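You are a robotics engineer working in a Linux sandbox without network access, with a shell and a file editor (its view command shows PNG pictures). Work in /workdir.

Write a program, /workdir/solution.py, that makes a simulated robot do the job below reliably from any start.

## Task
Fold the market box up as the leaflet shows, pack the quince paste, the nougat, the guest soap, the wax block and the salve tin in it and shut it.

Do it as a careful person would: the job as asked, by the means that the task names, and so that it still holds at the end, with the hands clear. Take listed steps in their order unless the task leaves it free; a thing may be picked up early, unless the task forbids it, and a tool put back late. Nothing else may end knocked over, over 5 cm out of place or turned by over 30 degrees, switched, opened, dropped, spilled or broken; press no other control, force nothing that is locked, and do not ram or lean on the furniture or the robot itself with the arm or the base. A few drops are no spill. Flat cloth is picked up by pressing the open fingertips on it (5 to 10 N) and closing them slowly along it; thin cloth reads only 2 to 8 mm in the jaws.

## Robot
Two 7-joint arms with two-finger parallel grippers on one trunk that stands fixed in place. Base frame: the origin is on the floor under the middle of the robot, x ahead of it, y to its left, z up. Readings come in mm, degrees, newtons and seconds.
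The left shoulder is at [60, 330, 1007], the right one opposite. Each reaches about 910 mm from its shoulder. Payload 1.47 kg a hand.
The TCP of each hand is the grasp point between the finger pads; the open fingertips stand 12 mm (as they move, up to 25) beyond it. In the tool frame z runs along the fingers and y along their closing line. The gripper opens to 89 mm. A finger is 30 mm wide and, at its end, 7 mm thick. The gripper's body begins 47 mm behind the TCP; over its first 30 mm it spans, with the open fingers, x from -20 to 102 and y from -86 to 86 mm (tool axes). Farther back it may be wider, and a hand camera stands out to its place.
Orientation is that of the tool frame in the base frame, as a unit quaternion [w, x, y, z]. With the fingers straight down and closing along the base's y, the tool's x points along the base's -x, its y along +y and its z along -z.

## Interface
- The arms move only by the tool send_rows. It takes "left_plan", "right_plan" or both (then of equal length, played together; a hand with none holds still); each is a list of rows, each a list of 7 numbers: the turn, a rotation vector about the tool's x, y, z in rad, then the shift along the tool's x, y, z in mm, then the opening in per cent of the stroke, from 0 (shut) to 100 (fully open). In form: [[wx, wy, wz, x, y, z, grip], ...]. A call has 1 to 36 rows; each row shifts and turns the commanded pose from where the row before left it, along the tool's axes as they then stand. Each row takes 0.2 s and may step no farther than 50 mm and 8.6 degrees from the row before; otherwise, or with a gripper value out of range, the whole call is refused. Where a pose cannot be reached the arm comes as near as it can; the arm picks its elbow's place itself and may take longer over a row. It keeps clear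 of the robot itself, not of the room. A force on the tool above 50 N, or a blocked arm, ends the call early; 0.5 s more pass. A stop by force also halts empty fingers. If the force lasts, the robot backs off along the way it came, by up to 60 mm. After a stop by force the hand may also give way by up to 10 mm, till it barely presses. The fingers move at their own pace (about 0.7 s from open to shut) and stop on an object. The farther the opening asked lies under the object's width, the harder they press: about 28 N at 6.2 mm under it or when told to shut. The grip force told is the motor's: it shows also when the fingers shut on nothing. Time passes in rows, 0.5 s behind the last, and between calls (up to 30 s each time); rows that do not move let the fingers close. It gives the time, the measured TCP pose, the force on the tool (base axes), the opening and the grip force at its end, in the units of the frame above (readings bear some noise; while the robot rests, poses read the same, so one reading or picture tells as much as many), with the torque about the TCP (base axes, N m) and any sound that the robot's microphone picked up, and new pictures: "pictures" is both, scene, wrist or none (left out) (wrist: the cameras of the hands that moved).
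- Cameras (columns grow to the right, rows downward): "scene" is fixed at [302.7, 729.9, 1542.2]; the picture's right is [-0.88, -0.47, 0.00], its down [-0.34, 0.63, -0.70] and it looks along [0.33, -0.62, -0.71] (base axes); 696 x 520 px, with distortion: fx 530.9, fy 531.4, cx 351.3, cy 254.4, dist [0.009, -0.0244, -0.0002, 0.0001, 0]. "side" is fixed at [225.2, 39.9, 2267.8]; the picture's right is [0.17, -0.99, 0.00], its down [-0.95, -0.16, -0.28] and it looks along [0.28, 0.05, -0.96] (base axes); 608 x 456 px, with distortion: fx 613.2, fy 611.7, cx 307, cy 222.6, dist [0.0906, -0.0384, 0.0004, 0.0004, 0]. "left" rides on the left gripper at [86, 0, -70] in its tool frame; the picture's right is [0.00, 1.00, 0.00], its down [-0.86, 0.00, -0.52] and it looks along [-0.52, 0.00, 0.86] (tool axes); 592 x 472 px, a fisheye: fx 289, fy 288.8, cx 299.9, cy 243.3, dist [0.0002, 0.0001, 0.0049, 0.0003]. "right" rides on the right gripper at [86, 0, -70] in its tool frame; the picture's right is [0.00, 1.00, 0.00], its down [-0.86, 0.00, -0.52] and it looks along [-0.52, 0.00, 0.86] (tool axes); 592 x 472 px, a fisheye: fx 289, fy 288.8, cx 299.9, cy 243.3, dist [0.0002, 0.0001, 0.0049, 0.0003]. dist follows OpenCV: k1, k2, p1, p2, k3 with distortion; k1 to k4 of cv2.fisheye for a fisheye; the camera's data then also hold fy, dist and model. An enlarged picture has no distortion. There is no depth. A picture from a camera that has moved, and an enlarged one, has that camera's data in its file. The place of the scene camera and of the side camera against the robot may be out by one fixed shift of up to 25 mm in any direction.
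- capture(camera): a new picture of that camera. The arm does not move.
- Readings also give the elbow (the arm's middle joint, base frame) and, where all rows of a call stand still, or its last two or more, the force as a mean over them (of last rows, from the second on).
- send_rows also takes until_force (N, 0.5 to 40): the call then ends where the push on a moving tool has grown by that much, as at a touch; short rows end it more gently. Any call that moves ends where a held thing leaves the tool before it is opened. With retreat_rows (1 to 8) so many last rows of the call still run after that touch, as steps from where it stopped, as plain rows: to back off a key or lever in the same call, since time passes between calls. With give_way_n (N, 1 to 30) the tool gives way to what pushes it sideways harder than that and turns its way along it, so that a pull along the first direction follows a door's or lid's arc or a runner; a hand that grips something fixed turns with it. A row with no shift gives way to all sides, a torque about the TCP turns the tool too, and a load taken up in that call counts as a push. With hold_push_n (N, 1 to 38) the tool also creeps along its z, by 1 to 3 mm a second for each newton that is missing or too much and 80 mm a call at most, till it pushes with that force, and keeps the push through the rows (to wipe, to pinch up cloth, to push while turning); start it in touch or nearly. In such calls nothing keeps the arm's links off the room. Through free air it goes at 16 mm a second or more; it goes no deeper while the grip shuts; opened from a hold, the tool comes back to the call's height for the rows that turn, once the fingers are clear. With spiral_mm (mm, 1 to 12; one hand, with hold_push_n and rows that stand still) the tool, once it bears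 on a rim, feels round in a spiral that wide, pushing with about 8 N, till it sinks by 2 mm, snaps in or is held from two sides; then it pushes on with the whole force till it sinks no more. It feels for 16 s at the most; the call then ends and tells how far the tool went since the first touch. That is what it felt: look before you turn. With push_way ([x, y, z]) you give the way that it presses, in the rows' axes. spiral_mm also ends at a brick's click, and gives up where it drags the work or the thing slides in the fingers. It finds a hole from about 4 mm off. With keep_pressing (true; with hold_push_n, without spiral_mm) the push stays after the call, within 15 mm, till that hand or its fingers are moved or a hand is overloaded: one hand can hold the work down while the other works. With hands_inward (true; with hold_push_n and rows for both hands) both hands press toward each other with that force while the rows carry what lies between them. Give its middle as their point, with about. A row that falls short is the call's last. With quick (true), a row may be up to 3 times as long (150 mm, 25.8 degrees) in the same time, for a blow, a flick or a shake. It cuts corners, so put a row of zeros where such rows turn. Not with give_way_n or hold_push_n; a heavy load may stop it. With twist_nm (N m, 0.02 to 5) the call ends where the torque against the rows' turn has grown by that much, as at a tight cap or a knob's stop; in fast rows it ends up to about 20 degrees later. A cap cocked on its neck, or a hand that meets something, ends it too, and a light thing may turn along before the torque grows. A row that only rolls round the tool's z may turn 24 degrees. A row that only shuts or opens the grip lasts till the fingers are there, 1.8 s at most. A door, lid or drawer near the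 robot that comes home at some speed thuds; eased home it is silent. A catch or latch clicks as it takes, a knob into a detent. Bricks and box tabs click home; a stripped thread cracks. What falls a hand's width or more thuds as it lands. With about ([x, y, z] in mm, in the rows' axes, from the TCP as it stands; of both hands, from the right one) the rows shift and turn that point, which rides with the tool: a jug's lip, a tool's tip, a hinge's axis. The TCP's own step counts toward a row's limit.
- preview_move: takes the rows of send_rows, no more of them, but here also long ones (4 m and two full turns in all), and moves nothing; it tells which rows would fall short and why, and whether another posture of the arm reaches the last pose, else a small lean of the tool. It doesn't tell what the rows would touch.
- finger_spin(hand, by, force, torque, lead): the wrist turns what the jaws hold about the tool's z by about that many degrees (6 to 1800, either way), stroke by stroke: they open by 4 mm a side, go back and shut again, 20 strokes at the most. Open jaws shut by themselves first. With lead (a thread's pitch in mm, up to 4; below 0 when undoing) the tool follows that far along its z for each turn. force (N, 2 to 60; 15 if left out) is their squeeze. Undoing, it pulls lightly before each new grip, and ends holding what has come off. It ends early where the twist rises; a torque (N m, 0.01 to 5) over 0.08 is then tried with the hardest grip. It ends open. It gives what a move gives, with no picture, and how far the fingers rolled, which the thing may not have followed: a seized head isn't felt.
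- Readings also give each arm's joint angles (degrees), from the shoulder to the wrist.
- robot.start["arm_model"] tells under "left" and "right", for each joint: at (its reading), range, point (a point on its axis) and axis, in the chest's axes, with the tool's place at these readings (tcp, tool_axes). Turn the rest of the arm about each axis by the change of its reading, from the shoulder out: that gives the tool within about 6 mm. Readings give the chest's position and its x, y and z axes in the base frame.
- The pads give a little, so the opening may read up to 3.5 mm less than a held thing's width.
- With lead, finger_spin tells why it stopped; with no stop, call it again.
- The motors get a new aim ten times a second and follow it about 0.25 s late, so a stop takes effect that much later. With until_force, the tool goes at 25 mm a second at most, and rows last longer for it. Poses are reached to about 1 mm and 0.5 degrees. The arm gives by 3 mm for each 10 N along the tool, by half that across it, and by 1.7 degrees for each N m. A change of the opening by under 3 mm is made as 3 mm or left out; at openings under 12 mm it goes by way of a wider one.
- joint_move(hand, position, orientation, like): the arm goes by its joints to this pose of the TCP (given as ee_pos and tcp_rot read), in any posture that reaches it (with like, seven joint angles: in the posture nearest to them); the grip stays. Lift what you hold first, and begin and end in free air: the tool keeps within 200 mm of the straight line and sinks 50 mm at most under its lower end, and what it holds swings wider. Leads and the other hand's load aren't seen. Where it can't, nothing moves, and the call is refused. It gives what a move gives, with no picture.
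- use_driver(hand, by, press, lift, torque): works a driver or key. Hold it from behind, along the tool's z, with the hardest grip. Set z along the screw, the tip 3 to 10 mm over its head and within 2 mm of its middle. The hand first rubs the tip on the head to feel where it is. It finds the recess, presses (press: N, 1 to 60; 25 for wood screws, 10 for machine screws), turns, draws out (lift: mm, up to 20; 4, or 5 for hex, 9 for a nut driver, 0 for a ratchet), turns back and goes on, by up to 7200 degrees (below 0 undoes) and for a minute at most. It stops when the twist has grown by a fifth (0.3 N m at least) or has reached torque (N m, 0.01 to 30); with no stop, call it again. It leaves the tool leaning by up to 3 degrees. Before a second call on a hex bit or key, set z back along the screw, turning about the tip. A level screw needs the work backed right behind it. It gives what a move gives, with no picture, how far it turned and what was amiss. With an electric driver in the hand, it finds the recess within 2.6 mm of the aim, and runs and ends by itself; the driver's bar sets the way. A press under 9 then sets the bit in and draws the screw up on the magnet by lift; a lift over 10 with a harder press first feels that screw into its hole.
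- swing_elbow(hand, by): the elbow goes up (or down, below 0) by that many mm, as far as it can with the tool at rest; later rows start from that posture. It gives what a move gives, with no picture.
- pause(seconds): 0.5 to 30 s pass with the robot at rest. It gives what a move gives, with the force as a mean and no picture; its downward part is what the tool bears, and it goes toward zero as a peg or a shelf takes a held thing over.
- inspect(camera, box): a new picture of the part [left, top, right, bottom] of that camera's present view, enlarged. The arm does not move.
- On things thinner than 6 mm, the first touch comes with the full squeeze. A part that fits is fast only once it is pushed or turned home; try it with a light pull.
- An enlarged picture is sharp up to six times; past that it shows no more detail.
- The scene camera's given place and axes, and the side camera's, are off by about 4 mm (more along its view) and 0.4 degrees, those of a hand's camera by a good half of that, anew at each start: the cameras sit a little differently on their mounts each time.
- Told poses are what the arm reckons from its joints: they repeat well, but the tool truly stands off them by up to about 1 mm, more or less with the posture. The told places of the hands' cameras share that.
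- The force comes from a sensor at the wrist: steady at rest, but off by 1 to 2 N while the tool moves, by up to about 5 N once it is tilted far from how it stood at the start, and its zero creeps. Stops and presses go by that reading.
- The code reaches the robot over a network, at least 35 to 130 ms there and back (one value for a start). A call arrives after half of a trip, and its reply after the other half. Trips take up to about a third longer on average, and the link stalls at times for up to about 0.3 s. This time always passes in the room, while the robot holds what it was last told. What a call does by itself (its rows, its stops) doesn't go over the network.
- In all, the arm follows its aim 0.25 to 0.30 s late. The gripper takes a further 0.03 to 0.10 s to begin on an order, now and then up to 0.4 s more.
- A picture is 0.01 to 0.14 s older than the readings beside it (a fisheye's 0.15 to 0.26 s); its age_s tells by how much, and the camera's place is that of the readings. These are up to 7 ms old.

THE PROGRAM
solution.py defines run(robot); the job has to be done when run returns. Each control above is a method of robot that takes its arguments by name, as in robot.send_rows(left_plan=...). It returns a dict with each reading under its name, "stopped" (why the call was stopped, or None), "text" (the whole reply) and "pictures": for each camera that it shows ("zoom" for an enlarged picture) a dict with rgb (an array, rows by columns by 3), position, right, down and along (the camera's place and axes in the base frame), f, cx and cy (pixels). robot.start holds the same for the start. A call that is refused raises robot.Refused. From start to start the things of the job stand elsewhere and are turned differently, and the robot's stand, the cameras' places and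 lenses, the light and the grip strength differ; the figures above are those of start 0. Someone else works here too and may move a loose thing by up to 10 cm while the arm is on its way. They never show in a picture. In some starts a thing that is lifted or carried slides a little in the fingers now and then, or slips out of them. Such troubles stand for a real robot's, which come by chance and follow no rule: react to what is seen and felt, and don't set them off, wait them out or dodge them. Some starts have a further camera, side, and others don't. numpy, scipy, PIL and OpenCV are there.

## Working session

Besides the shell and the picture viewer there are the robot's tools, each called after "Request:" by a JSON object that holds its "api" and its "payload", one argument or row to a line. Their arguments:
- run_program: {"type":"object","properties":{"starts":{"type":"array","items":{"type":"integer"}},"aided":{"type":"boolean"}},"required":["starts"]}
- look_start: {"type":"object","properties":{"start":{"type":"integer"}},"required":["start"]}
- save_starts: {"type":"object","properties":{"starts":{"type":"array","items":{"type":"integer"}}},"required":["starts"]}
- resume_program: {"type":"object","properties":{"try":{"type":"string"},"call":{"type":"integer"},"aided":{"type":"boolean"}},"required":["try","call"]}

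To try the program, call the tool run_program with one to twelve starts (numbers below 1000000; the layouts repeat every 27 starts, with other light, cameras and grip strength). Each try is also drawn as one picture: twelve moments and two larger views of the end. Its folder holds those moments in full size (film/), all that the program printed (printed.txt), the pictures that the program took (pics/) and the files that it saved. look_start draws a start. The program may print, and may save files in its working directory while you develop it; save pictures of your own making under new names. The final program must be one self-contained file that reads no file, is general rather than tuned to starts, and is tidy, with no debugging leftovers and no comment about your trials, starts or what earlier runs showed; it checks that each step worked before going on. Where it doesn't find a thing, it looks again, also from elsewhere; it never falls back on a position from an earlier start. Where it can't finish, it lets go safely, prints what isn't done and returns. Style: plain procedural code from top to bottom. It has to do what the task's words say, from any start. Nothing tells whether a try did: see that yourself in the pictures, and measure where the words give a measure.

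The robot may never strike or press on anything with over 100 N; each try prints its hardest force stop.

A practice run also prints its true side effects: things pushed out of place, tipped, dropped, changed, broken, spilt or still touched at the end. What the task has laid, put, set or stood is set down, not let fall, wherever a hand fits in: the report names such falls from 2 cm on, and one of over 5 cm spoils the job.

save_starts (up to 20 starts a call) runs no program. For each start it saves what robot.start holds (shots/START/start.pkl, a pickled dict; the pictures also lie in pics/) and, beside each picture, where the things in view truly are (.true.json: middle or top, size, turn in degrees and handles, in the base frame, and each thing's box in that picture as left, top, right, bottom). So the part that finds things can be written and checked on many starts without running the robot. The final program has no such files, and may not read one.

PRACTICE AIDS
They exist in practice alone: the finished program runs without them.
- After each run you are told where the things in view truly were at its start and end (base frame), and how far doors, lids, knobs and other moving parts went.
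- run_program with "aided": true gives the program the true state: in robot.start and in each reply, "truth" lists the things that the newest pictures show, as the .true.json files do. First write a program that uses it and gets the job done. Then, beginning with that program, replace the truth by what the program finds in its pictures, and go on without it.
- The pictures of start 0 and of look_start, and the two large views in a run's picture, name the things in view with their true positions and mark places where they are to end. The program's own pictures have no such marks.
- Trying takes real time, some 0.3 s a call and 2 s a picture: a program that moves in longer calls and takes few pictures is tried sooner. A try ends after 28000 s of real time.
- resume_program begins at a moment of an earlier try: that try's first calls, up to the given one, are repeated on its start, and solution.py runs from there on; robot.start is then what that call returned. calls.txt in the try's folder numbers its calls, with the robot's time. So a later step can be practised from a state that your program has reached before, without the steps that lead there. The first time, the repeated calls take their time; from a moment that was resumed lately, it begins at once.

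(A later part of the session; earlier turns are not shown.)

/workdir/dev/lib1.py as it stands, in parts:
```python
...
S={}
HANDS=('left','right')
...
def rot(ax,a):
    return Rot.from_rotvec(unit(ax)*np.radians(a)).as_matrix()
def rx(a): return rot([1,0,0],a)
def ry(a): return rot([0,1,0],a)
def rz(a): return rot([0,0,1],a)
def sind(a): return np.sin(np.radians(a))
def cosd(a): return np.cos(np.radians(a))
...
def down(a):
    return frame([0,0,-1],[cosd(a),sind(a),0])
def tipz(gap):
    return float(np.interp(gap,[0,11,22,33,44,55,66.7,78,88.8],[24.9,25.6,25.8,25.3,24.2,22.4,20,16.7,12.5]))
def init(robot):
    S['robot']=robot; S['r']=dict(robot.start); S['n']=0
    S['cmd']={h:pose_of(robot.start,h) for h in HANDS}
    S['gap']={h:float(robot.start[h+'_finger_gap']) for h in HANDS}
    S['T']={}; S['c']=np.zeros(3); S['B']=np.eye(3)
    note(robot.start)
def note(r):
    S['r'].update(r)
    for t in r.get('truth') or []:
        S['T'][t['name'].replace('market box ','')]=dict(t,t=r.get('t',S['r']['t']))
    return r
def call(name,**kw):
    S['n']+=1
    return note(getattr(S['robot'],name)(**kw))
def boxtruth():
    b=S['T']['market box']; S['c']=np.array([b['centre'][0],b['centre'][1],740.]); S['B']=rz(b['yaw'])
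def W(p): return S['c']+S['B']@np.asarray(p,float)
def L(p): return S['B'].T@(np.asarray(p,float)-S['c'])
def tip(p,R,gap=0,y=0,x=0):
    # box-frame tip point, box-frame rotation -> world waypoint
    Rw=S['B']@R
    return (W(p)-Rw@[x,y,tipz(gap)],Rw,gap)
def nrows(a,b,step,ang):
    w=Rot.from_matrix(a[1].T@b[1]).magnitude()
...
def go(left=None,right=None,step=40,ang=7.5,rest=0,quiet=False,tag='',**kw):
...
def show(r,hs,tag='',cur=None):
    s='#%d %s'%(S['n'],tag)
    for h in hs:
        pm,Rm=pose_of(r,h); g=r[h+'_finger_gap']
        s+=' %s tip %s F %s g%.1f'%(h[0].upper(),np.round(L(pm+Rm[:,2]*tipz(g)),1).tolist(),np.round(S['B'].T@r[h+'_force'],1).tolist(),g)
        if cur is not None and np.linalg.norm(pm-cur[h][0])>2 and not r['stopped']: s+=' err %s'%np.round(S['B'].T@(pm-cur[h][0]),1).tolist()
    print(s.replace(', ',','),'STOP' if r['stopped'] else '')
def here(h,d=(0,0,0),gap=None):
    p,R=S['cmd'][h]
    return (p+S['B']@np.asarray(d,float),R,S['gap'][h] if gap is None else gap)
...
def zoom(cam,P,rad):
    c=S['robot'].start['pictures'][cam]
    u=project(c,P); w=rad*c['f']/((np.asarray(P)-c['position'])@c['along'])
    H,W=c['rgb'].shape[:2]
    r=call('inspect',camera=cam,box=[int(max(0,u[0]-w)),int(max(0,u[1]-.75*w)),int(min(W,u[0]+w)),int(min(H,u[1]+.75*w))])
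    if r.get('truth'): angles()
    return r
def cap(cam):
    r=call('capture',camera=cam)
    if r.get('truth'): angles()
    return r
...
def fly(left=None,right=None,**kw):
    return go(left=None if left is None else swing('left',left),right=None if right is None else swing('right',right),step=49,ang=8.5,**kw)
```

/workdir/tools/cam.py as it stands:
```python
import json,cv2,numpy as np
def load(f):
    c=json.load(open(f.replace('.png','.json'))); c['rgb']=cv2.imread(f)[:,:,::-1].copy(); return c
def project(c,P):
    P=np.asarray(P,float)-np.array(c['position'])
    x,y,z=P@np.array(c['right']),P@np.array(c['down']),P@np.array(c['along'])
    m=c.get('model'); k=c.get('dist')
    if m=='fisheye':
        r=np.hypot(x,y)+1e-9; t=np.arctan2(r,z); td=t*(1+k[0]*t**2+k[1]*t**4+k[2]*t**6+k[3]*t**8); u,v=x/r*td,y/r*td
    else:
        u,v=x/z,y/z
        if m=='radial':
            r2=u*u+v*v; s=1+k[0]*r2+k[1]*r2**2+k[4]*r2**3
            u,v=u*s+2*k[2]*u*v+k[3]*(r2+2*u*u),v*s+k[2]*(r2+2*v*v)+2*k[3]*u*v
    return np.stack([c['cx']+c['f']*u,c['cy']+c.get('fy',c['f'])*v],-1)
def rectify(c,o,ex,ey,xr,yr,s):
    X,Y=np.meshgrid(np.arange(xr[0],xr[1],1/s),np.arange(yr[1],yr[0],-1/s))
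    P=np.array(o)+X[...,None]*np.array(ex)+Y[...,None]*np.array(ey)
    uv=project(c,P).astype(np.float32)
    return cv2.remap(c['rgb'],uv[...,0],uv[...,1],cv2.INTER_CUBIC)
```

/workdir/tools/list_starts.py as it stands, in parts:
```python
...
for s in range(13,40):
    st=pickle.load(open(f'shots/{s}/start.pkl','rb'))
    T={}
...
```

Request:
{"api": "resume_program", "payload": {
  "try": "runs/010_start0",
  "call": 22,
  "aided": true
}}

```text
start 0: the program crashed; ended at 47 s after 7 calls; force stops 0; side effects: market box is still touched; market box left side is still touched; picture: runs/011_start0/film.png
truly, at the start (base frame, mm): market box middle [598.0, 13.0, 741.0], turned -31.0 degrees; quince paste middle [572.0, -224.0, 750.0], turned 167.0 degrees; market box inside top [599.0, 14.0, 742.0], turned -31.0 degrees; nougat middle [752.0, -178.0, 750.0], turned -158.0 degrees; guest soap middle [674.0, -334.0, 750.0], turned 112.0 degrees; wax block middle [673.0, 368.0, 750.0], turned 31.0 degrees; salve tin middle [662.0, 502.0, 750.0], turned 63.0 degrees; market box left side middle [503.0, 71.0, 741.0], turned to -0.0 degrees (shut 90.0, open 0.0); market box left back ear middle [553.0, 152.0, 741.0], turned to 0.0 degrees (shut 90.0, open 0.0); market box left front ear middle [452.0, -12.0, 741.0], turned to -0.0 degrees (shut 90.0, open 0.0); market box left lid wing middle [611.0, 229.0, 741.0], turned to 0.0 degrees (shut 90.0, open 0.0); market box back wall middle [648.0, 95.0, 741.0], turned to -0.0 degrees (shut 90.0, open 0.0); market box front wall middle [548.0, -69.0, 741.0], turned to -0.0 degrees (shut 90.0, open 0.0); market box lid middle [696.0, 173.0, 741.0], turned to 0.0 degrees (shut 90.0, open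 0.0); market box wall top middle [533.0, -93.0, 741.0], turned to -0.0 degrees (shut 90.0, open 0.0); market box inner wall middle [519.0, -117.0, 741.0], turned to -0.0 degrees (shut 90.0, open 0.0)
truly, at the end (base frame, mm): market box middle [610.0, 15.0, 741.0], turned -32.0 degrees; quince paste middle [572.0, -224.0, 750.0], turned 167.0 degrees; market box inside top [611.0, 16.0, 742.0], turned -32.0 degrees; nougat middle [752.0, -178.0, 750.0], turned -158.0 degrees; guest soap middle [674.0, -334.0, 750.0], turned 112.0 degrees; wax block middle [673.0, 368.0, 750.0], turned 31.0 degrees; salve tin middle [662.0, 502.0, 750.0], turned 63.0 degrees; market box left side middle [528.0, 67.0, 764.0], turned to 62.6 degrees (shut 90.0, open 0.0); market box right side middle [705.0, -45.0, 741.0], turned to 0.1 degrees (shut 90.0, open 0.0); market box front wall middle [559.0, -66.0, 741.0], turned to 0.0 degrees (shut 90.0, open 0.0); market box right front ear middle [653.0, -127.0, 741.0], turned to 0.0 degrees (shut 90.0, open 0.0); market box left front ear middle [476.0, -15.0, 764.0], turned to 0.0 degrees (shut 90.0, open 0.0); market box wall top middle [544.0, -90.0, 741.0], turned to -0.0 degrees (shut 90.0, open 0.0); market box left back ear middle [579.0, 148.0, 764.0], turned to 0.1 degrees (shut 90.0, open 0.0); market box inner wall middle [529.0, -113.0, 741.0], turned to -0.0 degrees (shut 90.0, open 0.0); market box back wall middle [662.0, 96.0, 741.0], turned to 0.1 degrees (shut 90.0, open 0.0)
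truly, parts that move: market box left side turns from 90 (shut) to 0 (open) degrees: -0 at the start, -0 to 62.6 on the way, 62.6 at the end; market box left back ear turns from 90 (shut) to 0 (open) degrees: 0 at the start, 0 to 0.1 on the way, 0.1 at the end; market box left front ear turns from 90 (shut) to 0 (open) degrees: -0 at the start, -0 to -0 on the way, 0 at the end; market box left lid wing turns from 90 (shut) to 0 (open) degrees: 0 at the start, 0 to 0 on the way, 0 at the end; market box back wall turns from 90 (shut) to 0 (open) degrees: -0 at the start, -0 to 0.1 on the way, 0.1 at the end; market box front wall turns from 90 (shut) to 0 (open) degrees: -0 at the start, -0 to -0 on the way, 0 at the end; market box lid turns from 90 (shut) to 0 (open) degrees: 0 at the start, 0 to 0 on the way, 0 at the end; market box wall top turns from 90 (shut) to 0 (open) degrees: -0 at the start, -0 to -0 on the way, -0 at the end
/workdir/runs/011_start0 True
    box [604.0, 17.0, 741.0] -32.0 tilt 0 {'ls': 39}
#2  L tip [-143.0,11.6,21.7] F [0.3,-0.3,-0.1] g42.1 err [4.9,-2.1,0.0] 
    box [604.0, 17.0, 741.0] -32.0 tilt 0 {'ls': 15}
#4  L tip [-163.2,11.4,61.3] F [0.4,-0.0,-0.1] g0.0 err [4.6,-2.2,0.1] 
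#5  L tip [-143.7,-2.3,8.1] F [-0.4,-1.0,-0.6] g0.0 err [5.9,-2.3,-0.1] 
#6  L tip [-133.8,0.6,6.0] F [-17.7,1.7,3.8] g0.0 err [-3.8,0.5,-2.0] 
#7 to 60 L tip [-106.2,0.8,34.6] F [-9.6,0.8,11.5] g0.0 err [4.2,0.7,6.8] 
Traceback (most recent call last):
  File "solution.py", line 152, in run
    zoom('scene',W([-80,0,20]),130)
    ~~~~^^^^^^^^^^^^^^^^^^^^^^^^^^^
  File "solution.py", line 108, in zoom
    c=S['robot'].start['pictures'][cam]
      ~~~~~~~~~~~~~~~~~~~~~~~~~~~~^^^^^
KeyError: 'scene'
```

```bash
cd /workdir; python3 - <<'E'
s=open('dev/lib1.py').read()
s=s.replace("""    note(robot.start)
def note""","""    note(robot.start)
    if robot.start['t']>0.5:
        import glob
        best=None
        for f in sorted(glob.glob('/workdir/runs/*/states.pkl')):
            if FROM in f:
                for st in pickle.load(open(f,'rb')):
                    if abs(st['r']['t']-robot.start['t'])<0.3 and (best is None or abs(st['r']['t']-robot.start['t'])<=abs(best['r']['t']-robot.start['t'])): best=st
        S.update(best); print('resumed at',S['n'])
    else:
        S['cams']={k:{a:b for a,b in c.items() if a!='rgb'}|{'shape':c['rgb'].shape} for k,c in robot.start['pictures'].items()}
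FROM=''
STATES=[]
def save():
    import copy
    st={k:v for k,v in S.items() if k!='robot'}; st['r']={k:v for k,v in S['r'].items() if k not in ('pictures','text','truth')}
    STATES.append(copy.deepcopy(st)); pickle.dump(STATES,open('states.pkl','wb'))
def note""")
s=s.replace("""    S['n']+=1
    return note(""","""    if S['n']: save()
    S['n']+=1
    return note(""")
s=s.replace("""    c=S['robot'].start['pictures'][cam]
""","""    c=S['cams'][cam]
""").replace("H,W=c['rgb'].shape[:2]","H,W=c['shape'][:2]")
s+="""
def press(h,p,R,gap,f):
    go(**{h:tip([p[0],p[1],14],R,gap)},quiet=True)
    go(**{h:tip([p[0],p[1],-10],R,gap)},step=4,until_force=3)
    return go(**{h:here(h)},rest=2,hold_push_n=f,keep_pressing=True,push_way=[float(v) for v in S['cmd'][h][1].T@[0,0,-1]])
"""
open('dev/lib1.py','w').write(s)
E
cat > dev/e1.py <<'E'
def run(robot):
    t0=time.time()
    init(robot); boxtruth()
    RH=rx(20)@ry(15)@down(-90)
    G=40
    RL=ry(-3)@down(90)
    fly(right=tip([55,-30,60],RH),left=tip([-143,20,60],RL,G,y=-G/2))
    press('right',[55,-30],RH,0,20)
    go(left=tip([-141,20,8],RL,G,y=-G/2))
    go(left=tip([-141,20,-10],RL,G,y=-G/2),step=4,until_force=2)
    go(left=here('left',(20,0,-0.3)),step=2,until_force=9)
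    r=go(left=here('left'),rest=1)
    go(left=here('left',(2,0,0)),rest=1)
    p0=L(S['cmd']['left'][0]); R0=S['cmd']['left'][1]
    go(left=[(W(p0+[50.6*(1-cosd(a)),0,50.6*sind(a)]),R0,G) for a in range(5,61,5)],step=10,rest=2)
    zoom('scene',W([-80,0,20]),130)
    go(left=[here('left',(-30,0,0)),here('left',(-50,0,50),gap=0)])
    zoom('scene',W([-80,0,20]),130); boxtruth()
    RL=ry(-25)@down(0)
    def arc(a,r=35):
        return tip([-86.3-r*cosd(a)-1.5*sind(a),0,r*sind(a)],RL,0,x=15.5)
    fly(left=tip([-160,0,80],RL))
    go(left=[tip([-160,0,20],RL),arc(25)])
    for top in (90,90,105,120):
        go(left=[arc(a) for a in range(30,top+1,15)],step=10,rest=3,tag='to %d'%top)
        zoom('scene',W([-80,0,20]),130)
        if top==105:
            for k in range(2): show(call('pause',seconds=4),['left'])
        go(left=[arc(a) for a in range(top,29,-15)],step=15)
        zoom('scene',W([-80,0,20]),130)
        if top in (120,):
            for k in range(2):
                call('pause',seconds=8)
                zoom('scene',W([-80,0,20]),130)
    save(); print(time.time()-t0)
E
cat dev/lib1.py dev/e1.py > solution.py
```

```text
(no output)
```

Request:
{"api": "run_program", "payload": {
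  "starts": [0],
  "aided": true
}}

```text
start 0: the program ran to its end; ended at 71 s after 37 calls; force stops 0; side effects: market box is still touched; picture: runs/012_start0/film.png
truly, at the start (base frame, mm): market box middle [598.0, 13.0, 741.0], turned -31.0 degrees; quince paste middle [572.0, -224.0, 750.0], turned 167.0 degrees; market box inside top [599.0, 14.0, 742.0], turned -31.0 degrees; nougat middle [752.0, -178.0, 750.0], turned -158.0 degrees; guest soap middle [674.0, -334.0, 750.0], turned 112.0 degrees; wax block middle [673.0, 368.0, 750.0], turned 31.0 degrees; salve tin middle [662.0, 502.0, 750.0], turned 63.0 degrees; market box left side middle [503.0, 71.0, 741.0], turned to -0.0 degrees (shut 90.0, open 0.0); market box left back ear middle [553.0, 152.0, 741.0], turned to 0.0 degrees (shut 90.0, open 0.0); market box left front ear middle [452.0, -12.0, 741.0], turned to -0.0 degrees (shut 90.0, open 0.0); market box left lid wing middle [611.0, 229.0, 741.0], turned to 0.0 degrees (shut 90.0, open 0.0); market box back wall middle [648.0, 95.0, 741.0], turned to -0.0 degrees (shut 90.0, open 0.0); market box front wall middle [548.0, -69.0, 741.0], turned to -0.0 degrees (shut 90.0, open 0.0); market box lid middle [696.0, 173.0, 741.0], turned to 0.0 degrees (shut 90.0, open 0.0); market box wall top middle [533.0, -93.0, 741.0], turned to -0.0 degrees (shut 90.0, open 0.0); market box inner wall middle [519.0, -117.0, 741.0], turned to -0.0 degrees (shut 90.0, open 0.0)
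truly, at the end (base frame, mm): market box middle [602.0, 15.0, 741.0], turned -31.0 degrees; quince paste middle [572.0, -224.0, 750.0], turned 167.0 degrees; market box inside top [603.0, 16.0, 742.0], turned -31.0 degrees; nougat middle [752.0, -178.0, 750.0], turned -158.0 degrees; guest soap middle [674.0, -334.0, 750.0], turned 112.0 degrees; wax block middle [673.0, 368.0, 750.0], turned 31.0 degrees; salve tin middle [662.0, 502.0, 750.0], turned 63.0 degrees; market box left side middle [506.0, 72.0, 741.0], turned to -0.0 degrees (shut 90.0, open 0.0); market box right side middle [698.0, -43.0, 741.0], turned to 0.1 degrees (shut 90.0, open 0.0); market box right front ear middle [647.0, -126.0, 741.0], turned to 0.0 degrees (shut 90.0, open 0.0); market box front wall middle [552.0, -68.0, 741.0], turned to 0.0 degrees (shut 90.0, open 0.0); market box left front ear middle [457.0, -11.0, 741.0], turned to 0.1 degrees (shut 90.0, open 0.0); market box left back ear middle [556.0, 154.0, 741.0], turned to 0.1 degrees (shut 90.0, open 0.0); market box wall top middle [538.0, -92.0, 741.0], turned to -0.0 degrees (shut 90.0, open 0.0); market box inner wall middle [524.0, -115.0, 741.0], turned to -0.0 degrees (shut 90.0, open 0.0); market box right back ear middle [747.0, 39.0, 741.0], turned to 0.0 degrees (shut 90.0, open 0.0)
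truly, parts that move: market box left side turns from 90 (shut) to 0 (open) degrees: -0 at the start, -0 to -0 on the way, -0 at the end; market box left back ear turns from 90 (shut) to 0 (open) degrees: 0 at the start, 0 to 0.1 on the way, 0.1 at the end; market box left front ear turns from 90 (shut) to 0 (open) degrees: -0 at the start, -0 to 0.1 on the way, 0.1 at the end; market box left lid wing turns from 90 (shut) to 0 (open) degrees: 0 at the start, 0 to 0 on the way, 0 at the end; market box back wall turns from 90 (shut) to 0 (open) degrees: -0 at the start, -0 to -0 on the way, 0 at the end; market box front wall turns from 90 (shut) to 0 (open) degrees: -0 at the start, -0 to -0 on the way, 0 at the end; market box lid turns from 90 (shut) to 0 (open) degrees: 0 at the start, 0 to 0 on the way, 0 at the end; market box wall top turns from 90 (shut) to 0 (open) degrees: -0 at the start, -0 to -0 on the way, -0 at the end
#1  L tip [-122.9,21.3,60.9] F [0.0,0.0,-0.2] g39.6 R tip [54.9,-29.2,60.1] F [0.1,-0.0,-0.5] g0.0 
#3  R tip [54.7,-30.5,8.2] F [-0.2,-0.5,0.6] g0.0 STOP
#4  R tip [56.3,-28.4,7.0] F [-3.4,-5.2,18.2] g0.0 err [1.5,2.1,-1.2] 
#5  L tip [-121.3,20.5,9.6] F [0.1,0.1,0.3] g39.6 
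#6  L tip [-121.9,20.6,0.7] F [0.1,0.1,0.4] g39.6 STOP
#7  L tip [-110.9,20.9,2.1] F [0.4,0.7,3.1] g40.0 STOP
#8  L tip [-111.0,20.9,2.0] F [0.4,0.7,3.2] g40.0 
#9  L tip [-109.7,20.8,2.6] F [-0.3,0.9,4.0] g40.0 
#10  L tip [-85.2,20.5,44.3] F [-0.1,-0.2,-0.1] g39.6 err [-1.6,-0.4,-1.6] 
    box [601.0, 14.0, 741.0] -31.0 tilt 0 {}
#12  L tip [-134.6,20.2,93.3] F [0.2,0.0,0.0] g0.0 err [-1.0,-0.7,-2.3] 
    box [601.0, 14.0, 741.0] -31.0 tilt 0 {}
#14  L tip [-161.6,-0.2,77.3] F [-0.6,-0.8,-0.7] g0.0 err [-1.5,-0.2,-2.7] 
#15  L tip [-133.9,-0.2,5.8] F [-0.5,-1.0,-0.4] g0.0 err [-1.2,-0.2,-2.4] 
#16 to 90 L tip [-102.6,-0.4,26.4] F [-0.3,-0.9,-0.9] g0.0 err [-0.8,-0.4,-2.0] 
    box [601.0, 14.0, 741.0] -31.0 tilt 0 {}
#18  L tip [-132.7,-0.3,8.9] F [-0.6,-1.3,-0.9] g0.0 err [-1.3,-0.3,-2.0] 
    box [601.0, 14.0, 741.0] -31.0 tilt 0 {}
#20 to 90 L tip [-103.3,-0.4,26.3] F [-0.7,-0.9,-0.6] g0.0 err [-1.4,-0.5,-2.1] 
    box [601.0, 14.0, 741.0] -31.0 tilt 0 {}
#22  L tip [-132.9,-0.6,9.1] F [-0.4,-1.1,-0.6] g0.0 err [-1.5,-0.7,-1.8] 
    box [602.0, 14.0, 741.0] -31.0 tilt 0 {}
#24 to 105 L tip [-94.3,-0.4,25.0] F [-0.6,-1.2,-0.7] g0.0 err [-1.6,-0.5,-2.2] 
    box [602.0, 14.0, 741.0] -31.0 tilt 0 {}
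#26  L tip [-94.2,-0.4,25.0] F [-0.6,-1.1,-0.7] g0.0 
#27  L tip [-94.2,-0.4,25.0] F [-0.4,-0.9,-0.8] g0.0 
#28  L tip [-132.2,-0.1,9.1] F [-0.3,-1.0,-0.5] g0.0 
    box [602.0, 14.0, 741.0] -31.0 tilt 0 {}
#30 to 120 L tip [-85.5,-0.3,21.9] F [-0.4,-1.1,-0.9] g0.0 err [-1.4,-0.3,-1.8] 
    box [602.0, 14.0, 741.0] -31.0 tilt 0 {}
#32  L tip [-132.7,-0.3,8.9] F [-0.5,-1.3,-0.7] g0.0 err [-1.3,-0.3,-2.0] 
    box [602.0, 14.0, 741.0] -31.0 tilt 0 {}
    box [602.0, 15.0, 741.0] -31.0 tilt 0 {}
    box [602.0, 15.0, 741.0] -31.0 tilt 0 {}
156.75343561172485
```

```bash
cd /workdir; cat > dev/e1.py <<'E'
def run(robot):
    t0=time.time()
    init(robot); boxtruth()
    RH=rx(20)@ry(15)@down(-90)
    fly(right=tip([60,-20,60],RH),left=tip([-143,0,60],down(90),88.8,y=-44.4))
    press('right',[60,-20],RH,0,25)
    cap('side'); boxtruth()
    for G,lean,dz in [(88.8,1.5,1),(88.8,1.5,3),(88.8,3,1),(88.8,3,3),(88.8,6,3),(60,2,3),(60,4,3),(30,4,3),(30,8,3)]:
        print('G',G,'lean',lean,'dz',dz)
        RL=ry(-lean)@down(90)
        go(left=tip([-141,-5,7],RL,G,y=-G/2),quiet=True,rest=1)
        go(left=tip([-141,-5,-10],RL,G,y=-G/2),step=4,until_force=2)
        r=go(left=here('left',(0,0,-dz)),rest=1,quiet=True); print('     T',np.round(S['B'].T@r['left_ft_torque'],2),r['left_force'])
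        r=go(left=here('left',(11,0,0)),step=3,rest=2)
        r=go(left=here('left',(0,0,dz+4)),step=3,rest=2)
        go(left=[here('left',(-12,0,0)),here('left',(-12,0,5))],quiet=True)
    cap('side')
    save(); print(time.time()-t0)
E
cat dev/lib1.py dev/e1.py > solution.py
```

```text
(no output)
```

Request:
{"api": "run_program", "payload": {
  "starts": [0],
  "aided": true
}}

```text
start 0: the program ran to its end; ended at 83 s after 60 calls; force stops 0; side effects: market box is still touched; picture: runs/013_start0/film.png
truly, at the start (base frame, mm): market box middle [598.0, 13.0, 741.0], turned -31.0 degrees; quince paste middle [572.0, -224.0, 750.0], turned 167.0 degrees; market box inside top [599.0, 14.0, 742.0], turned -31.0 degrees; nougat middle [752.0, -178.0, 750.0], turned -158.0 degrees; guest soap middle [674.0, -334.0, 750.0], turned 112.0 degrees; wax block middle [673.0, 368.0, 750.0], turned 31.0 degrees; salve tin middle [662.0, 502.0, 750.0], turned 63.0 degrees; market box left side middle [503.0, 71.0, 741.0], turned to -0.0 degrees (shut 90.0, open 0.0); market box left back ear middle [553.0, 152.0, 741.0], turned to 0.0 degrees (shut 90.0, open 0.0); market box left front ear middle [452.0, -12.0, 741.0], turned to -0.0 degrees (shut 90.0, open 0.0); market box left lid wing middle [611.0, 229.0, 741.0], turned to 0.0 degrees (shut 90.0, open 0.0); market box back wall middle [648.0, 95.0, 741.0], turned to -0.0 degrees (shut 90.0, open 0.0); market box front wall middle [548.0, -69.0, 741.0], turned to -0.0 degrees (shut 90.0, open 0.0); market box lid middle [696.0, 173.0, 741.0], turned to 0.0 degrees (shut 90.0, open 0.0); market box wall top middle [533.0, -93.0, 741.0], turned to -0.0 degrees (shut 90.0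, open 0.0); market box inner wall middle [519.0, -117.0, 741.0], turned to -0.0 degrees (shut 90.0, open 0.0)
truly, at the end (base frame, mm): market box middle [604.0, 14.0, 741.0], turned -31.0 degrees; quince paste middle [572.0, -224.0, 750.0], turned 167.0 degrees; market box inside top [605.0, 16.0, 742.0], turned -31.0 degrees; nougat middle [752.0, -178.0, 750.0], turned -158.0 degrees; guest soap middle [674.0, -334.0, 750.0], turned 112.0 degrees; wax block middle [673.0, 368.0, 750.0], turned 31.0 degrees; salve tin middle [662.0, 502.0, 750.0], turned 63.0 degrees; market box left side middle [509.0, 72.0, 742.0], turned to 0.6 degrees (shut 90.0, open 0.0); market box right side middle [700.0, -43.0, 741.0], turned to 0.1 degrees (shut 90.0, open 0.0); market box right front ear middle [650.0, -126.0, 741.0], turned to 0.0 degrees (shut 90.0, open 0.0); market box left front ear middle [459.0, -11.0, 742.0], turned to 0.0 degrees (shut 90.0, open 0.0); market box front wall middle [555.0, -68.0, 741.0], turned to 0.0 degrees (shut 90.0, open 0.0); market box left back ear middle [558.0, 154.0, 742.0], turned to 0.1 degrees (shut 90.0, open 0.0); market box wall top middle [540.0, -92.0, 741.0], turned to -0.0 degrees (shut 90.0, open 0.0); market box right back ear middle [749.0, 39.0, 741.0], turned to 0.1 degrees (shut 90.0, open 0.0); market box inner wall middle [526.0, -116.0, 741.0], turned to -0.0 degrees (shut 90.0, open 0.0)
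truly, parts that move: market box left side turns from 90 (shut) to 0 (open) degrees: -0 at the start, -0 to 4.6 on the way, 0.6 at the end; market box left back ear turns from 90 (shut) to 0 (open) degrees: 0 at the start, 0 to 0.1 on the way, 0.1 at the end; market box left front ear turns from 90 (shut) to 0 (open) degrees: -0 at the start, -0 to -0 on the way, 0 at the end; market box left lid wing turns from 90 (shut) to 0 (open) degrees: 0 at the start, 0 to 0 on the way, 0 at the end; market box back wall turns from 90 (shut) to 0 (open) degrees: -0 at the start, -0 to 0.1 on the way, 0 at the end; market box front wall turns from 90 (shut) to 0 (open) degrees: -0 at the start, -0 to -0 on the way, 0 at the end; market box lid turns from 90 (shut) to 0 (open) degrees: 0 at the start, 0 to 0 on the way, 0 at the end; market box wall top turns from 90 (shut) to 0 (open) degrees: -0 at the start, -0 to -0 on the way, -0 at the end
ean 1.5 dz 1
#7  L tip [-96.7,-5.4,0.8] F [-0.4,-0.6,1.2] g88.8 STOP
     T [ 0.06 -0.02  0.02] [-0.3, 0.3, 3.4]
#9  L tip [-89.3,-4.2,-0.1] F [-9.5,0.3,8.7] g89.7 err [-3.6,1.2,0.1] 
#10  L tip [-89.3,-4.4,1.1] F [-5.3,0.3,0.5] g88.8 err [-3.5,1.0,-3.7] 
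G 88.8 lean 1.5 dz 3
#13  L tip [-96.7,-4.5,0.8] F [0.1,-0.1,0.3] g88.8 STOP
     T [ 0.01  0.12 -0.01] [-0.8, 0.6, 4.6]
#15  L tip [-88.9,-4.6,0.2] F [-9.8,-0.0,9.2] g89.7 err [-3.1,-0.1,2.4] 
#16  L tip [-88.9,-4.4,2.1] F [-4.6,0.3,-0.6] g88.8 err [-3.1,0.1,-2.7] 
G 88.8 lean 3 dz 1
#19  L tip [-96.3,-5.1,1.6] F [0.2,-0.3,0.1] g88.8 STOP
     T [-0.    0.08  0.04] [-0.5, -0.6, 1.3]
#21  L tip [-88.6,-4.7,1.1] F [-6.7,-0.7,6.4] g89.2 err [-3.2,0.5,0.5] 
#22  L tip [-88.4,-4.5,3.2] F [-4.0,-0.5,-0.4] g88.8 err [-3.1,0.7,-2.4] 
G 88.8 lean 3 dz 3
#25  L tip [-97.6,-5.0,2.3] F [0.2,0.0,0.2] g88.8 STOP
     T [0.05 0.25 0.04] [-1.9, 0.1, 4.2]
#27  L tip [-88.5,-4.6,1.3] F [-5.0,-0.2,7.4] g89.2 err [-1.8,0.4,2.0] 
#28  L tip [-88.6,-4.7,4.6] F [-2.8,0.4,-0.7] g88.8 err [-2.0,0.3,-1.7] 
G 88.8 lean 6 dz 3
#31  L tip [-96.8,-4.8,4.7] F [0.1,-0.2,0.2] g88.8 STOP
     T [0.01 0.25 0.  ] [-0.8, 0.4, 4.5]
#33  L tip [-88.5,-4.5,3.9] F [-6.4,-0.4,7.6] g89.2 err [-2.5,0.3,2.2] 
#34  L tip [-88.2,-4.5,6.9] F [-2.8,0.4,-0.9] g88.8 err [-2.3,0.3,-1.8] 
G 60 lean 2 dz 3
#37  L tip [-111.5,-5.4,1.1] F [0.2,-0.3,0.1] g60.0 STOP
     T [-0.07  0.08 -0.01] [-1.4, 0.2, 4.4]
#39  L tip [-102.4,-5.0,0.4] F [-6.0,-0.2,7.1] g61.2 err [-1.7,0.5,2.0] 
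#40  L tip [-102.5,-5.2,2.3] F [-0.4,0.2,-0.2] g60.0 STOP
    >> stopped in row 5 (left hand): the held thing left the tool; the commanded pose is now the measured one
G 60 lean 4 dz 3
#43  L tip [-110.9,-4.7,1.6] F [-0.1,0.1,-0.2] g60.0 STOP
     T [-0.08  0.19 -0.01] [-0.8, 1.1, 4.6]
#45  L tip [-101.8,-5.0,0.8] F [-4.7,-0.0,6.8] g61.2 err [-1.7,-0.2,2.0] 
#46  L tip [-102.0,-4.8,3.7] F [-3.1,-0.2,-0.6] g60.5 err [-1.9,-0.0,-2.0] 
G 30 lean 4 dz 3
#49  L tip [-126.2,-4.5,0.9] F [-0.2,-0.1,0.1] g29.9 STOP
     T [-0.08  0.02 -0.01] [-1.0, 1.3, 4.8]
#51  L tip [-117.0,-4.9,0.4] F [-5.6,0.2,6.9] g30.8 err [-1.7,-0.2,2.5] 
#52  L tip [-116.8,-5.0,3.7] F [-2.4,-0.4,-0.9] g30.4 
G 30 lean 8 dz 3
#55  L tip [-127.1,-5.1,1.9] F [0.1,-0.3,0.2] g29.9 STOP
     T [0.02 0.15 0.  ] [-1.5, 0.8, 5.3]
#57  L tip [-116.7,-5.3,1.8] F [-5.5,-0.4,8.8] g30.8 err [-0.5,-0.2,2.9] 
#58  L tip [-116.6,-5.2,5.1] F [-2.9,-0.7,-1.1] g30.4 
    box [604.0, 14.0, 741.0] -31.0 tilt 0 {'ls': 1}
181.98241567611694
```

```bash
cd /workdir; head -22 $(ls -d runs/* | tail -1)/printed.txt
```

```text
#1  L tip [-97.7,0.5,60.1] F [0.0,0.0,0.0] g88.8 R tip [59.9,-19.7,60.4] F [0.1,0.1,-0.5] g0.0 
#3  R tip [59.8,-20.1,8.0] F [0.1,-0.1,0.5] g0.0 STOP
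#4  R tip [61.1,-18.0,6.9] F [-4.6,-7.3,22.2] g0.0 err [1.2,2.0,-1.1] 
    box [600.0, 14.0, 741.0] -31.0 tilt 0 {}
G 88.8 lean 1.5 dz 1
#7  L tip [-96.7,-5.4,0.8] F [-0.4,-0.6,1.2] g88.8 STOP
     T [ 0.06 -0.02  0.02] [-0.3, 0.3, 3.4]
#9  L tip [-89.3,-4.2,-0.1] F [-9.5,0.3,8.7] g89.7 err [-3.6,1.2,0.1] 
#10  L tip [-89.3,-4.4,1.1] F [-5.3,0.3,0.5] g88.8 err [-3.5,1.0,-3.7] 
G 88.8 lean 1.5 dz 3
#13  L tip [-96.7,-4.5,0.8] F [0.1,-0.1,0.3] g88.8 STOP
     T [ 0.01  0.12 -0.01] [-0.8, 0.6, 4.6]
#15  L tip [-88.9,-4.6,0.2] F [-9.8,-0.0,9.2] g89.7 err [-3.1,-0.1,2.4] 
#16  L tip [-88.9,-4.4,2.1] F [-4.6,0.3,-0.6] g88.8 err [-3.1,0.1,-2.7] 
G 88.8 lean 3 dz 1
#19  L tip [-96.3,-5.1,1.6] F [0.2,-0.3,0.1] g88.8 STOP
     T [-0.    0.08  0.04] [-0.5, -0.6, 1.3]
#21  L tip [-88.6,-4.7,1.1] F [-6.7,-0.7,6.4] g89.2 err [-3.2,0.5,0.5] 
#22  L tip [-88.4,-4.5,3.2] F [-4.0,-0.5,-0.4] g88.8 err [-3.1,0.7,-2.4] 
G 88.8 lean 3 dz 3
#25  L tip [-97.6,-5.0,2.3] F [0.2,0.0,0.2] g88.8 STOP
     T [0.05 0.25 0.04] [-1.9, 0.1, 4.2]
```

```bash
cd /workdir; cat > /tmp/a.py <<'E'
import sys,pickle; sys.path.insert(0,'tools')
from cam import *
ims=[]
for s in range(27):
    st=pickle.load(open(f'shots/{s}/start.pkl','rb'))
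    c=st['pictures']['side']; sc=0.3
    im=rectify(c,[0,0,740],[0,-1,0],[1,0,0],(-750,750),(250,1100),sc)
    for x in (400,600,800):
        cv2.line(im,(0,int((1100-x)*sc)),(20,int((1100-x)*sc)),(255,255,0)); cv2.line(im,(215,int((1100-x)*sc)),(235,int((1100-x)*sc)),(255,0,0))
    cv2.putText(im,str(s),(25,20),0,0.6,(255,255,0),2)
    ims.append(im)
ims.append(ims[0]*0)
cv2.imwrite('view/a.png',np.vstack([np.hstack(ims[i:i+4]) for i in range(0,28,4)])[:,:,::-1])
E
python3 /tmp/a.py
```

```text
(no output)
```

View /workdir/view/a.png

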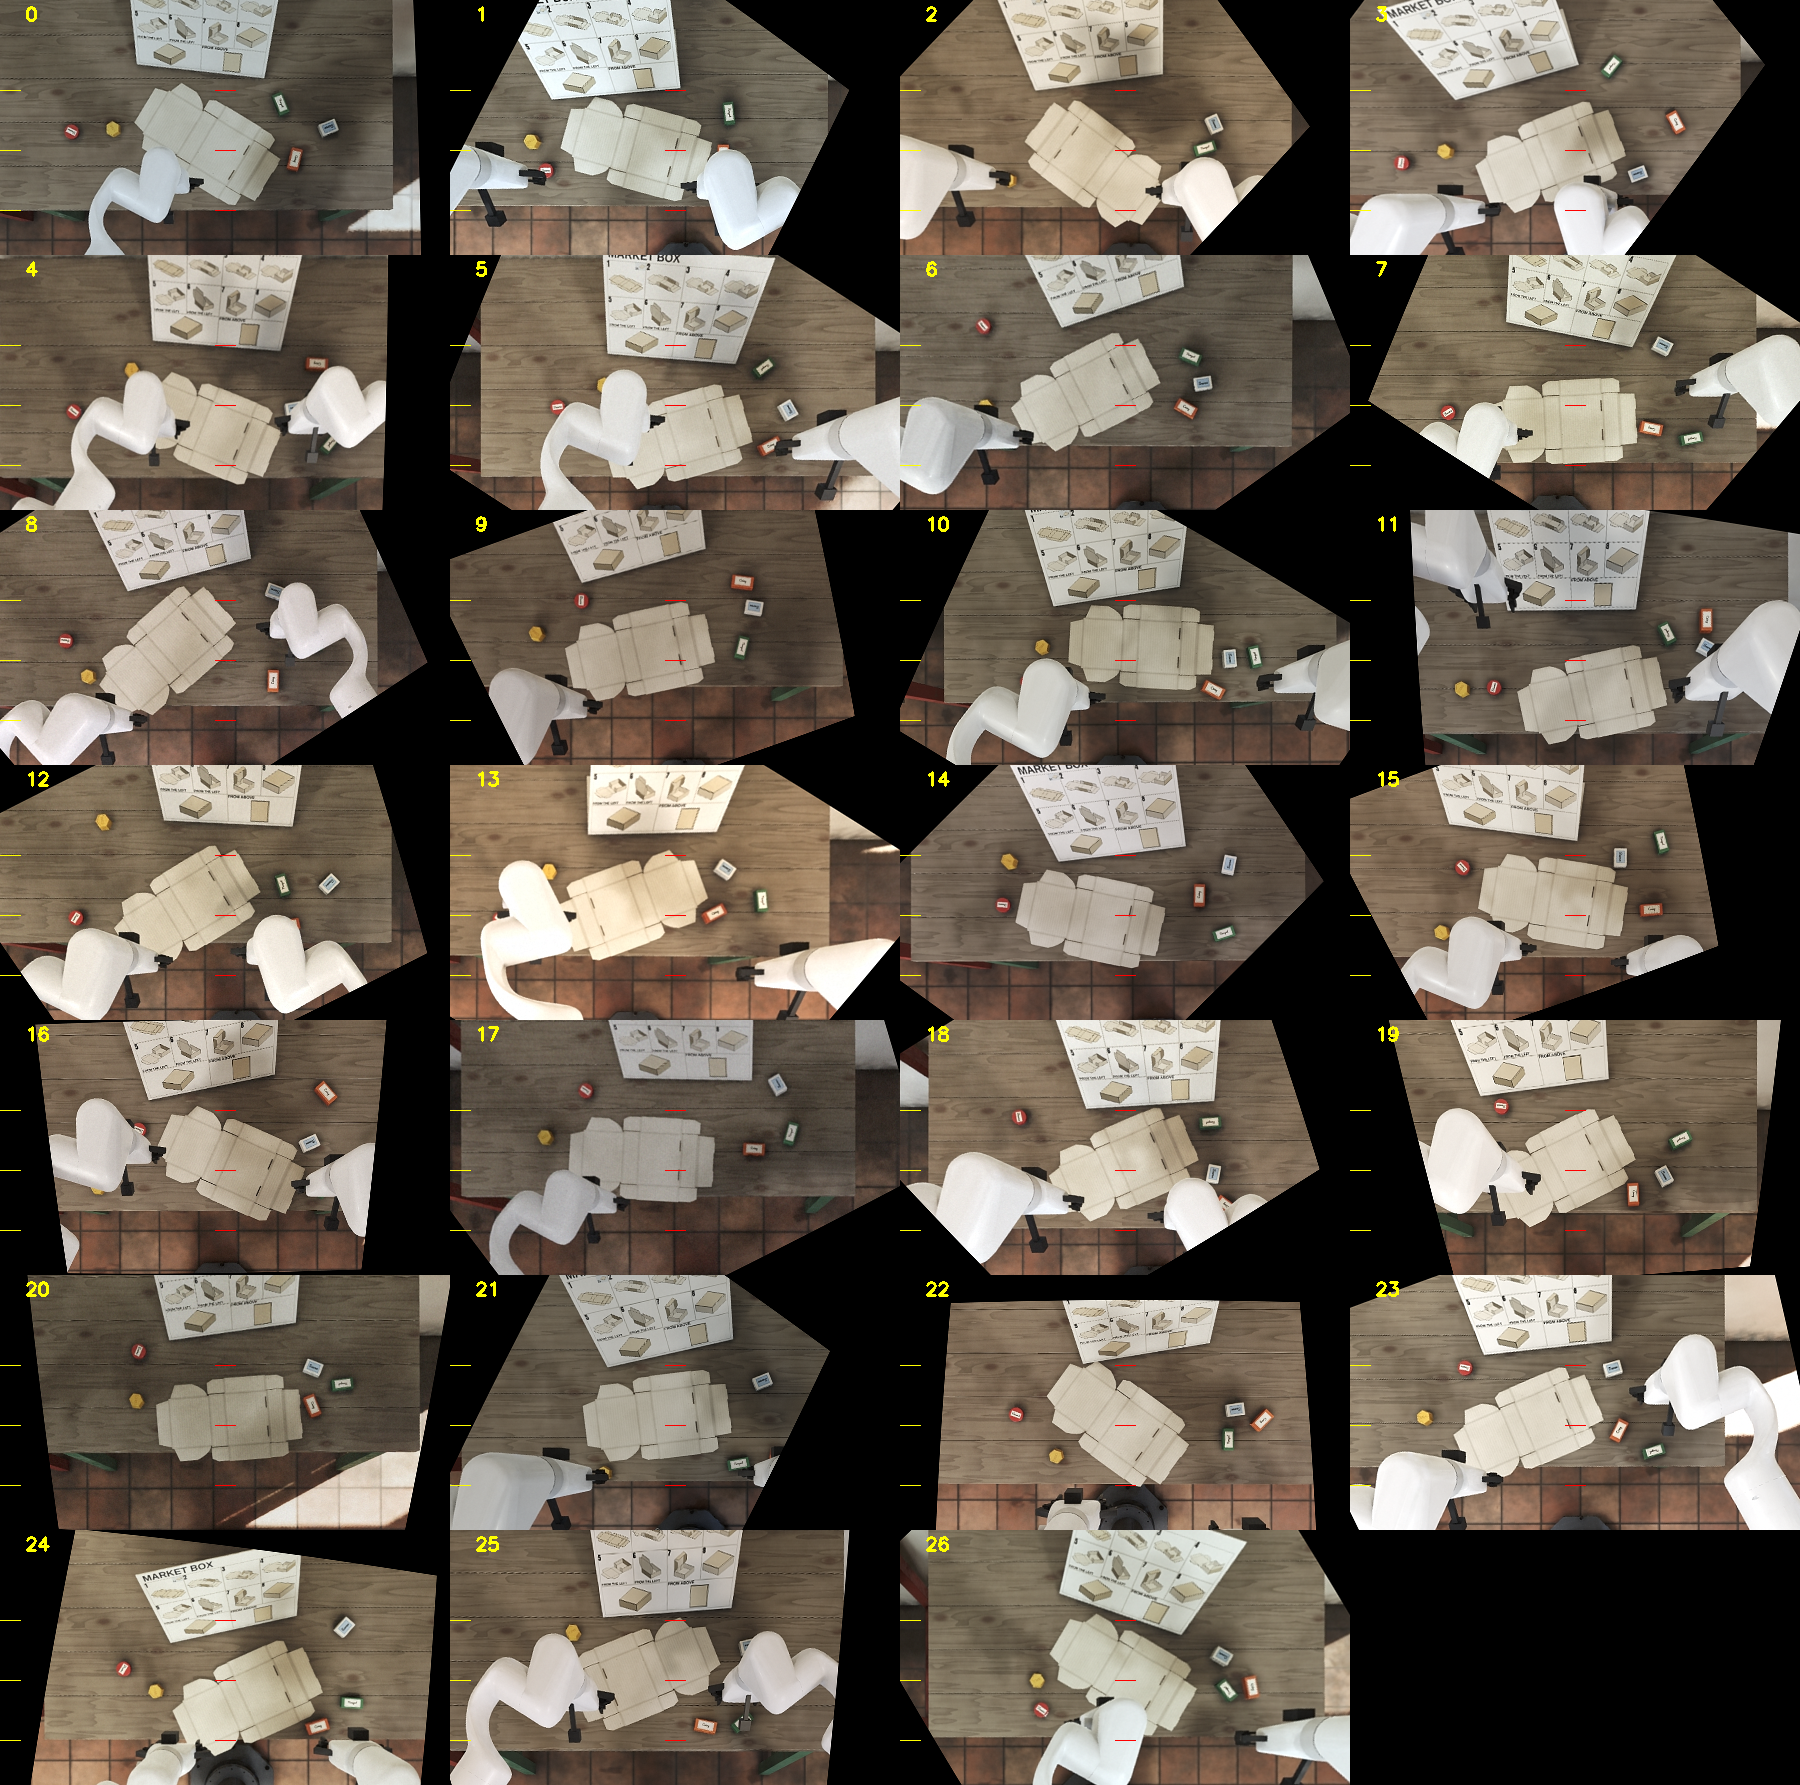

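```bash
cd /workdir; python3 - <<'E'
s=open('dev/lib1.py').read()
s+="""
def lean(toward,a):
    # hand leans toward the direction (deg, box frame) by a degrees
    return rot([-sind(toward),cosd(toward),0],a)
def low(R,gap=0):
    # depth of the lowest fingertip point under the tip's middle
    return 11.5*abs(R[2,0])+4*(np.hypot(R[2,0],R[2,2])-abs(R[2,2]))+(gap/2+6.5)*abs(R[2,1])
def world(p,R,gap=0):
    return (np.asarray(p,float)-R[:,2]*tipz(gap),R,gap)
def hold(h,p,R,f,gap=0):
    z=low(R,gap)+1.5
    go(**{h:tip([p[0],p[1],z+6],R,gap)},quiet=True)
    go(**{h:tip([p[0],p[1],z-8],R,gap)},step=4,until_force=3,quiet=True)
    return go(**{h:here(h)},rest=1,hold_push_n=f,keep_pressing=True,push_way=[float(v) for v in S['cmd'][h][1].T@[0,0,-1]],tag='hold')
"""
open('dev/lib1.py','w').write(s)
E
cat > dev/e2.py <<'E'
def drag(edge,yc):
    boxtruth(); b=S['T']['market box']; c0=S['c'].copy(); a0=b['yaw']
    a1=-90 if abs(a0)<90 else (270 if a0>0 else -90)
    c1=np.array([edge+12,yc,740.])
    lid,base=('left','right') if abs(a0)<90 else ('right','left')
    pts={lid:np.array([0,215.,0]),base:np.array([0,35.,0])}
    Rs={'left':lean(120,25)@down(30),'right':lean(-120,25)@down(-30)}
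    z=low(Rs['left'])+1.5
    def at(h,s,dz): return world(c0+(c1-c0)*s+rz(a0+(a1-a0)*s)@pts[h]+[0,0,z+dz],Rs[h])
    fly(left=at('left',0,60),right=at('right',0,60))
    go(left=at('left',0,6),right=at('right',0,6))
    dz={}
    for h in HANDS:
        r=go(**{h:at(h,0,-8)},step=4,until_force=2); dz[h]=S['cmd'][h][0][2]-at(h,0,0)[0][2]-3
    print(dz)
    ss=np.linspace(0,1,21)
    r=go(left=[at('left',s,dz['left']) for s in ss],right=[at('right',s,dz['right']) for s in ss],rest=1)
    go(left=at('left',1,70),right=at('right',1,70))
    cap('side'); boxtruth()
def side_up(sg,tops):
    h,o=('left','right') if sg<0 else ('right','left')
    RH=lean(90+90*sg,25)@down(90)
    RP=lean(90-90*sg,35)@down(90+90*sg)
    def corner(x,z,y=-52): return tip([sg*x,y,z],RP,0,x=14)
    def arc(a,r=32): return corner(86.3+r*cosd(a)+1*sind(a),r*sind(a)+1)
    fly(**{o:tip([-sg*15,25,70],RH),h:corner(160,70)})
    hold(o,[-sg*15,25],RH,20)
    go(**{h:[corner(150,-27),corner(121,-27)]})
    go(**{h:[corner(121,10)]+[arc(a) for a in (40,50,60)]},step=8,rest=2)
    zoom('scene',W([sg*60,0,20]),130)
    for top in tops:
        go(**{h:[arc(a) for a in range(60,top+1,10)]},step=10,rest=3,tag='to %d'%top)
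        zoom('scene',W([sg*60,0,20]),130)
        if top==100:
            for k in range(2): show(call('pause',seconds=4),[h])
        go(**{h:[arc(a) for a in range(top,39,-20)]},step=15,quiet=True)
        zoom('scene',W([sg*60,0,20]),130)
        if top in (120,):
            for k in range(2):
                call('pause',seconds=8)
                zoom('scene',W([sg*60,0,20]),130)
def run(robot):
    t0=time.time()
    init(robot)
    drag(400,30)
    side_up(-1,(80,100,100,120))
    save(); print(time.time()-t0)
E
cat dev/lib1.py dev/e2.py > solution.py
```

```text
(no output)
```

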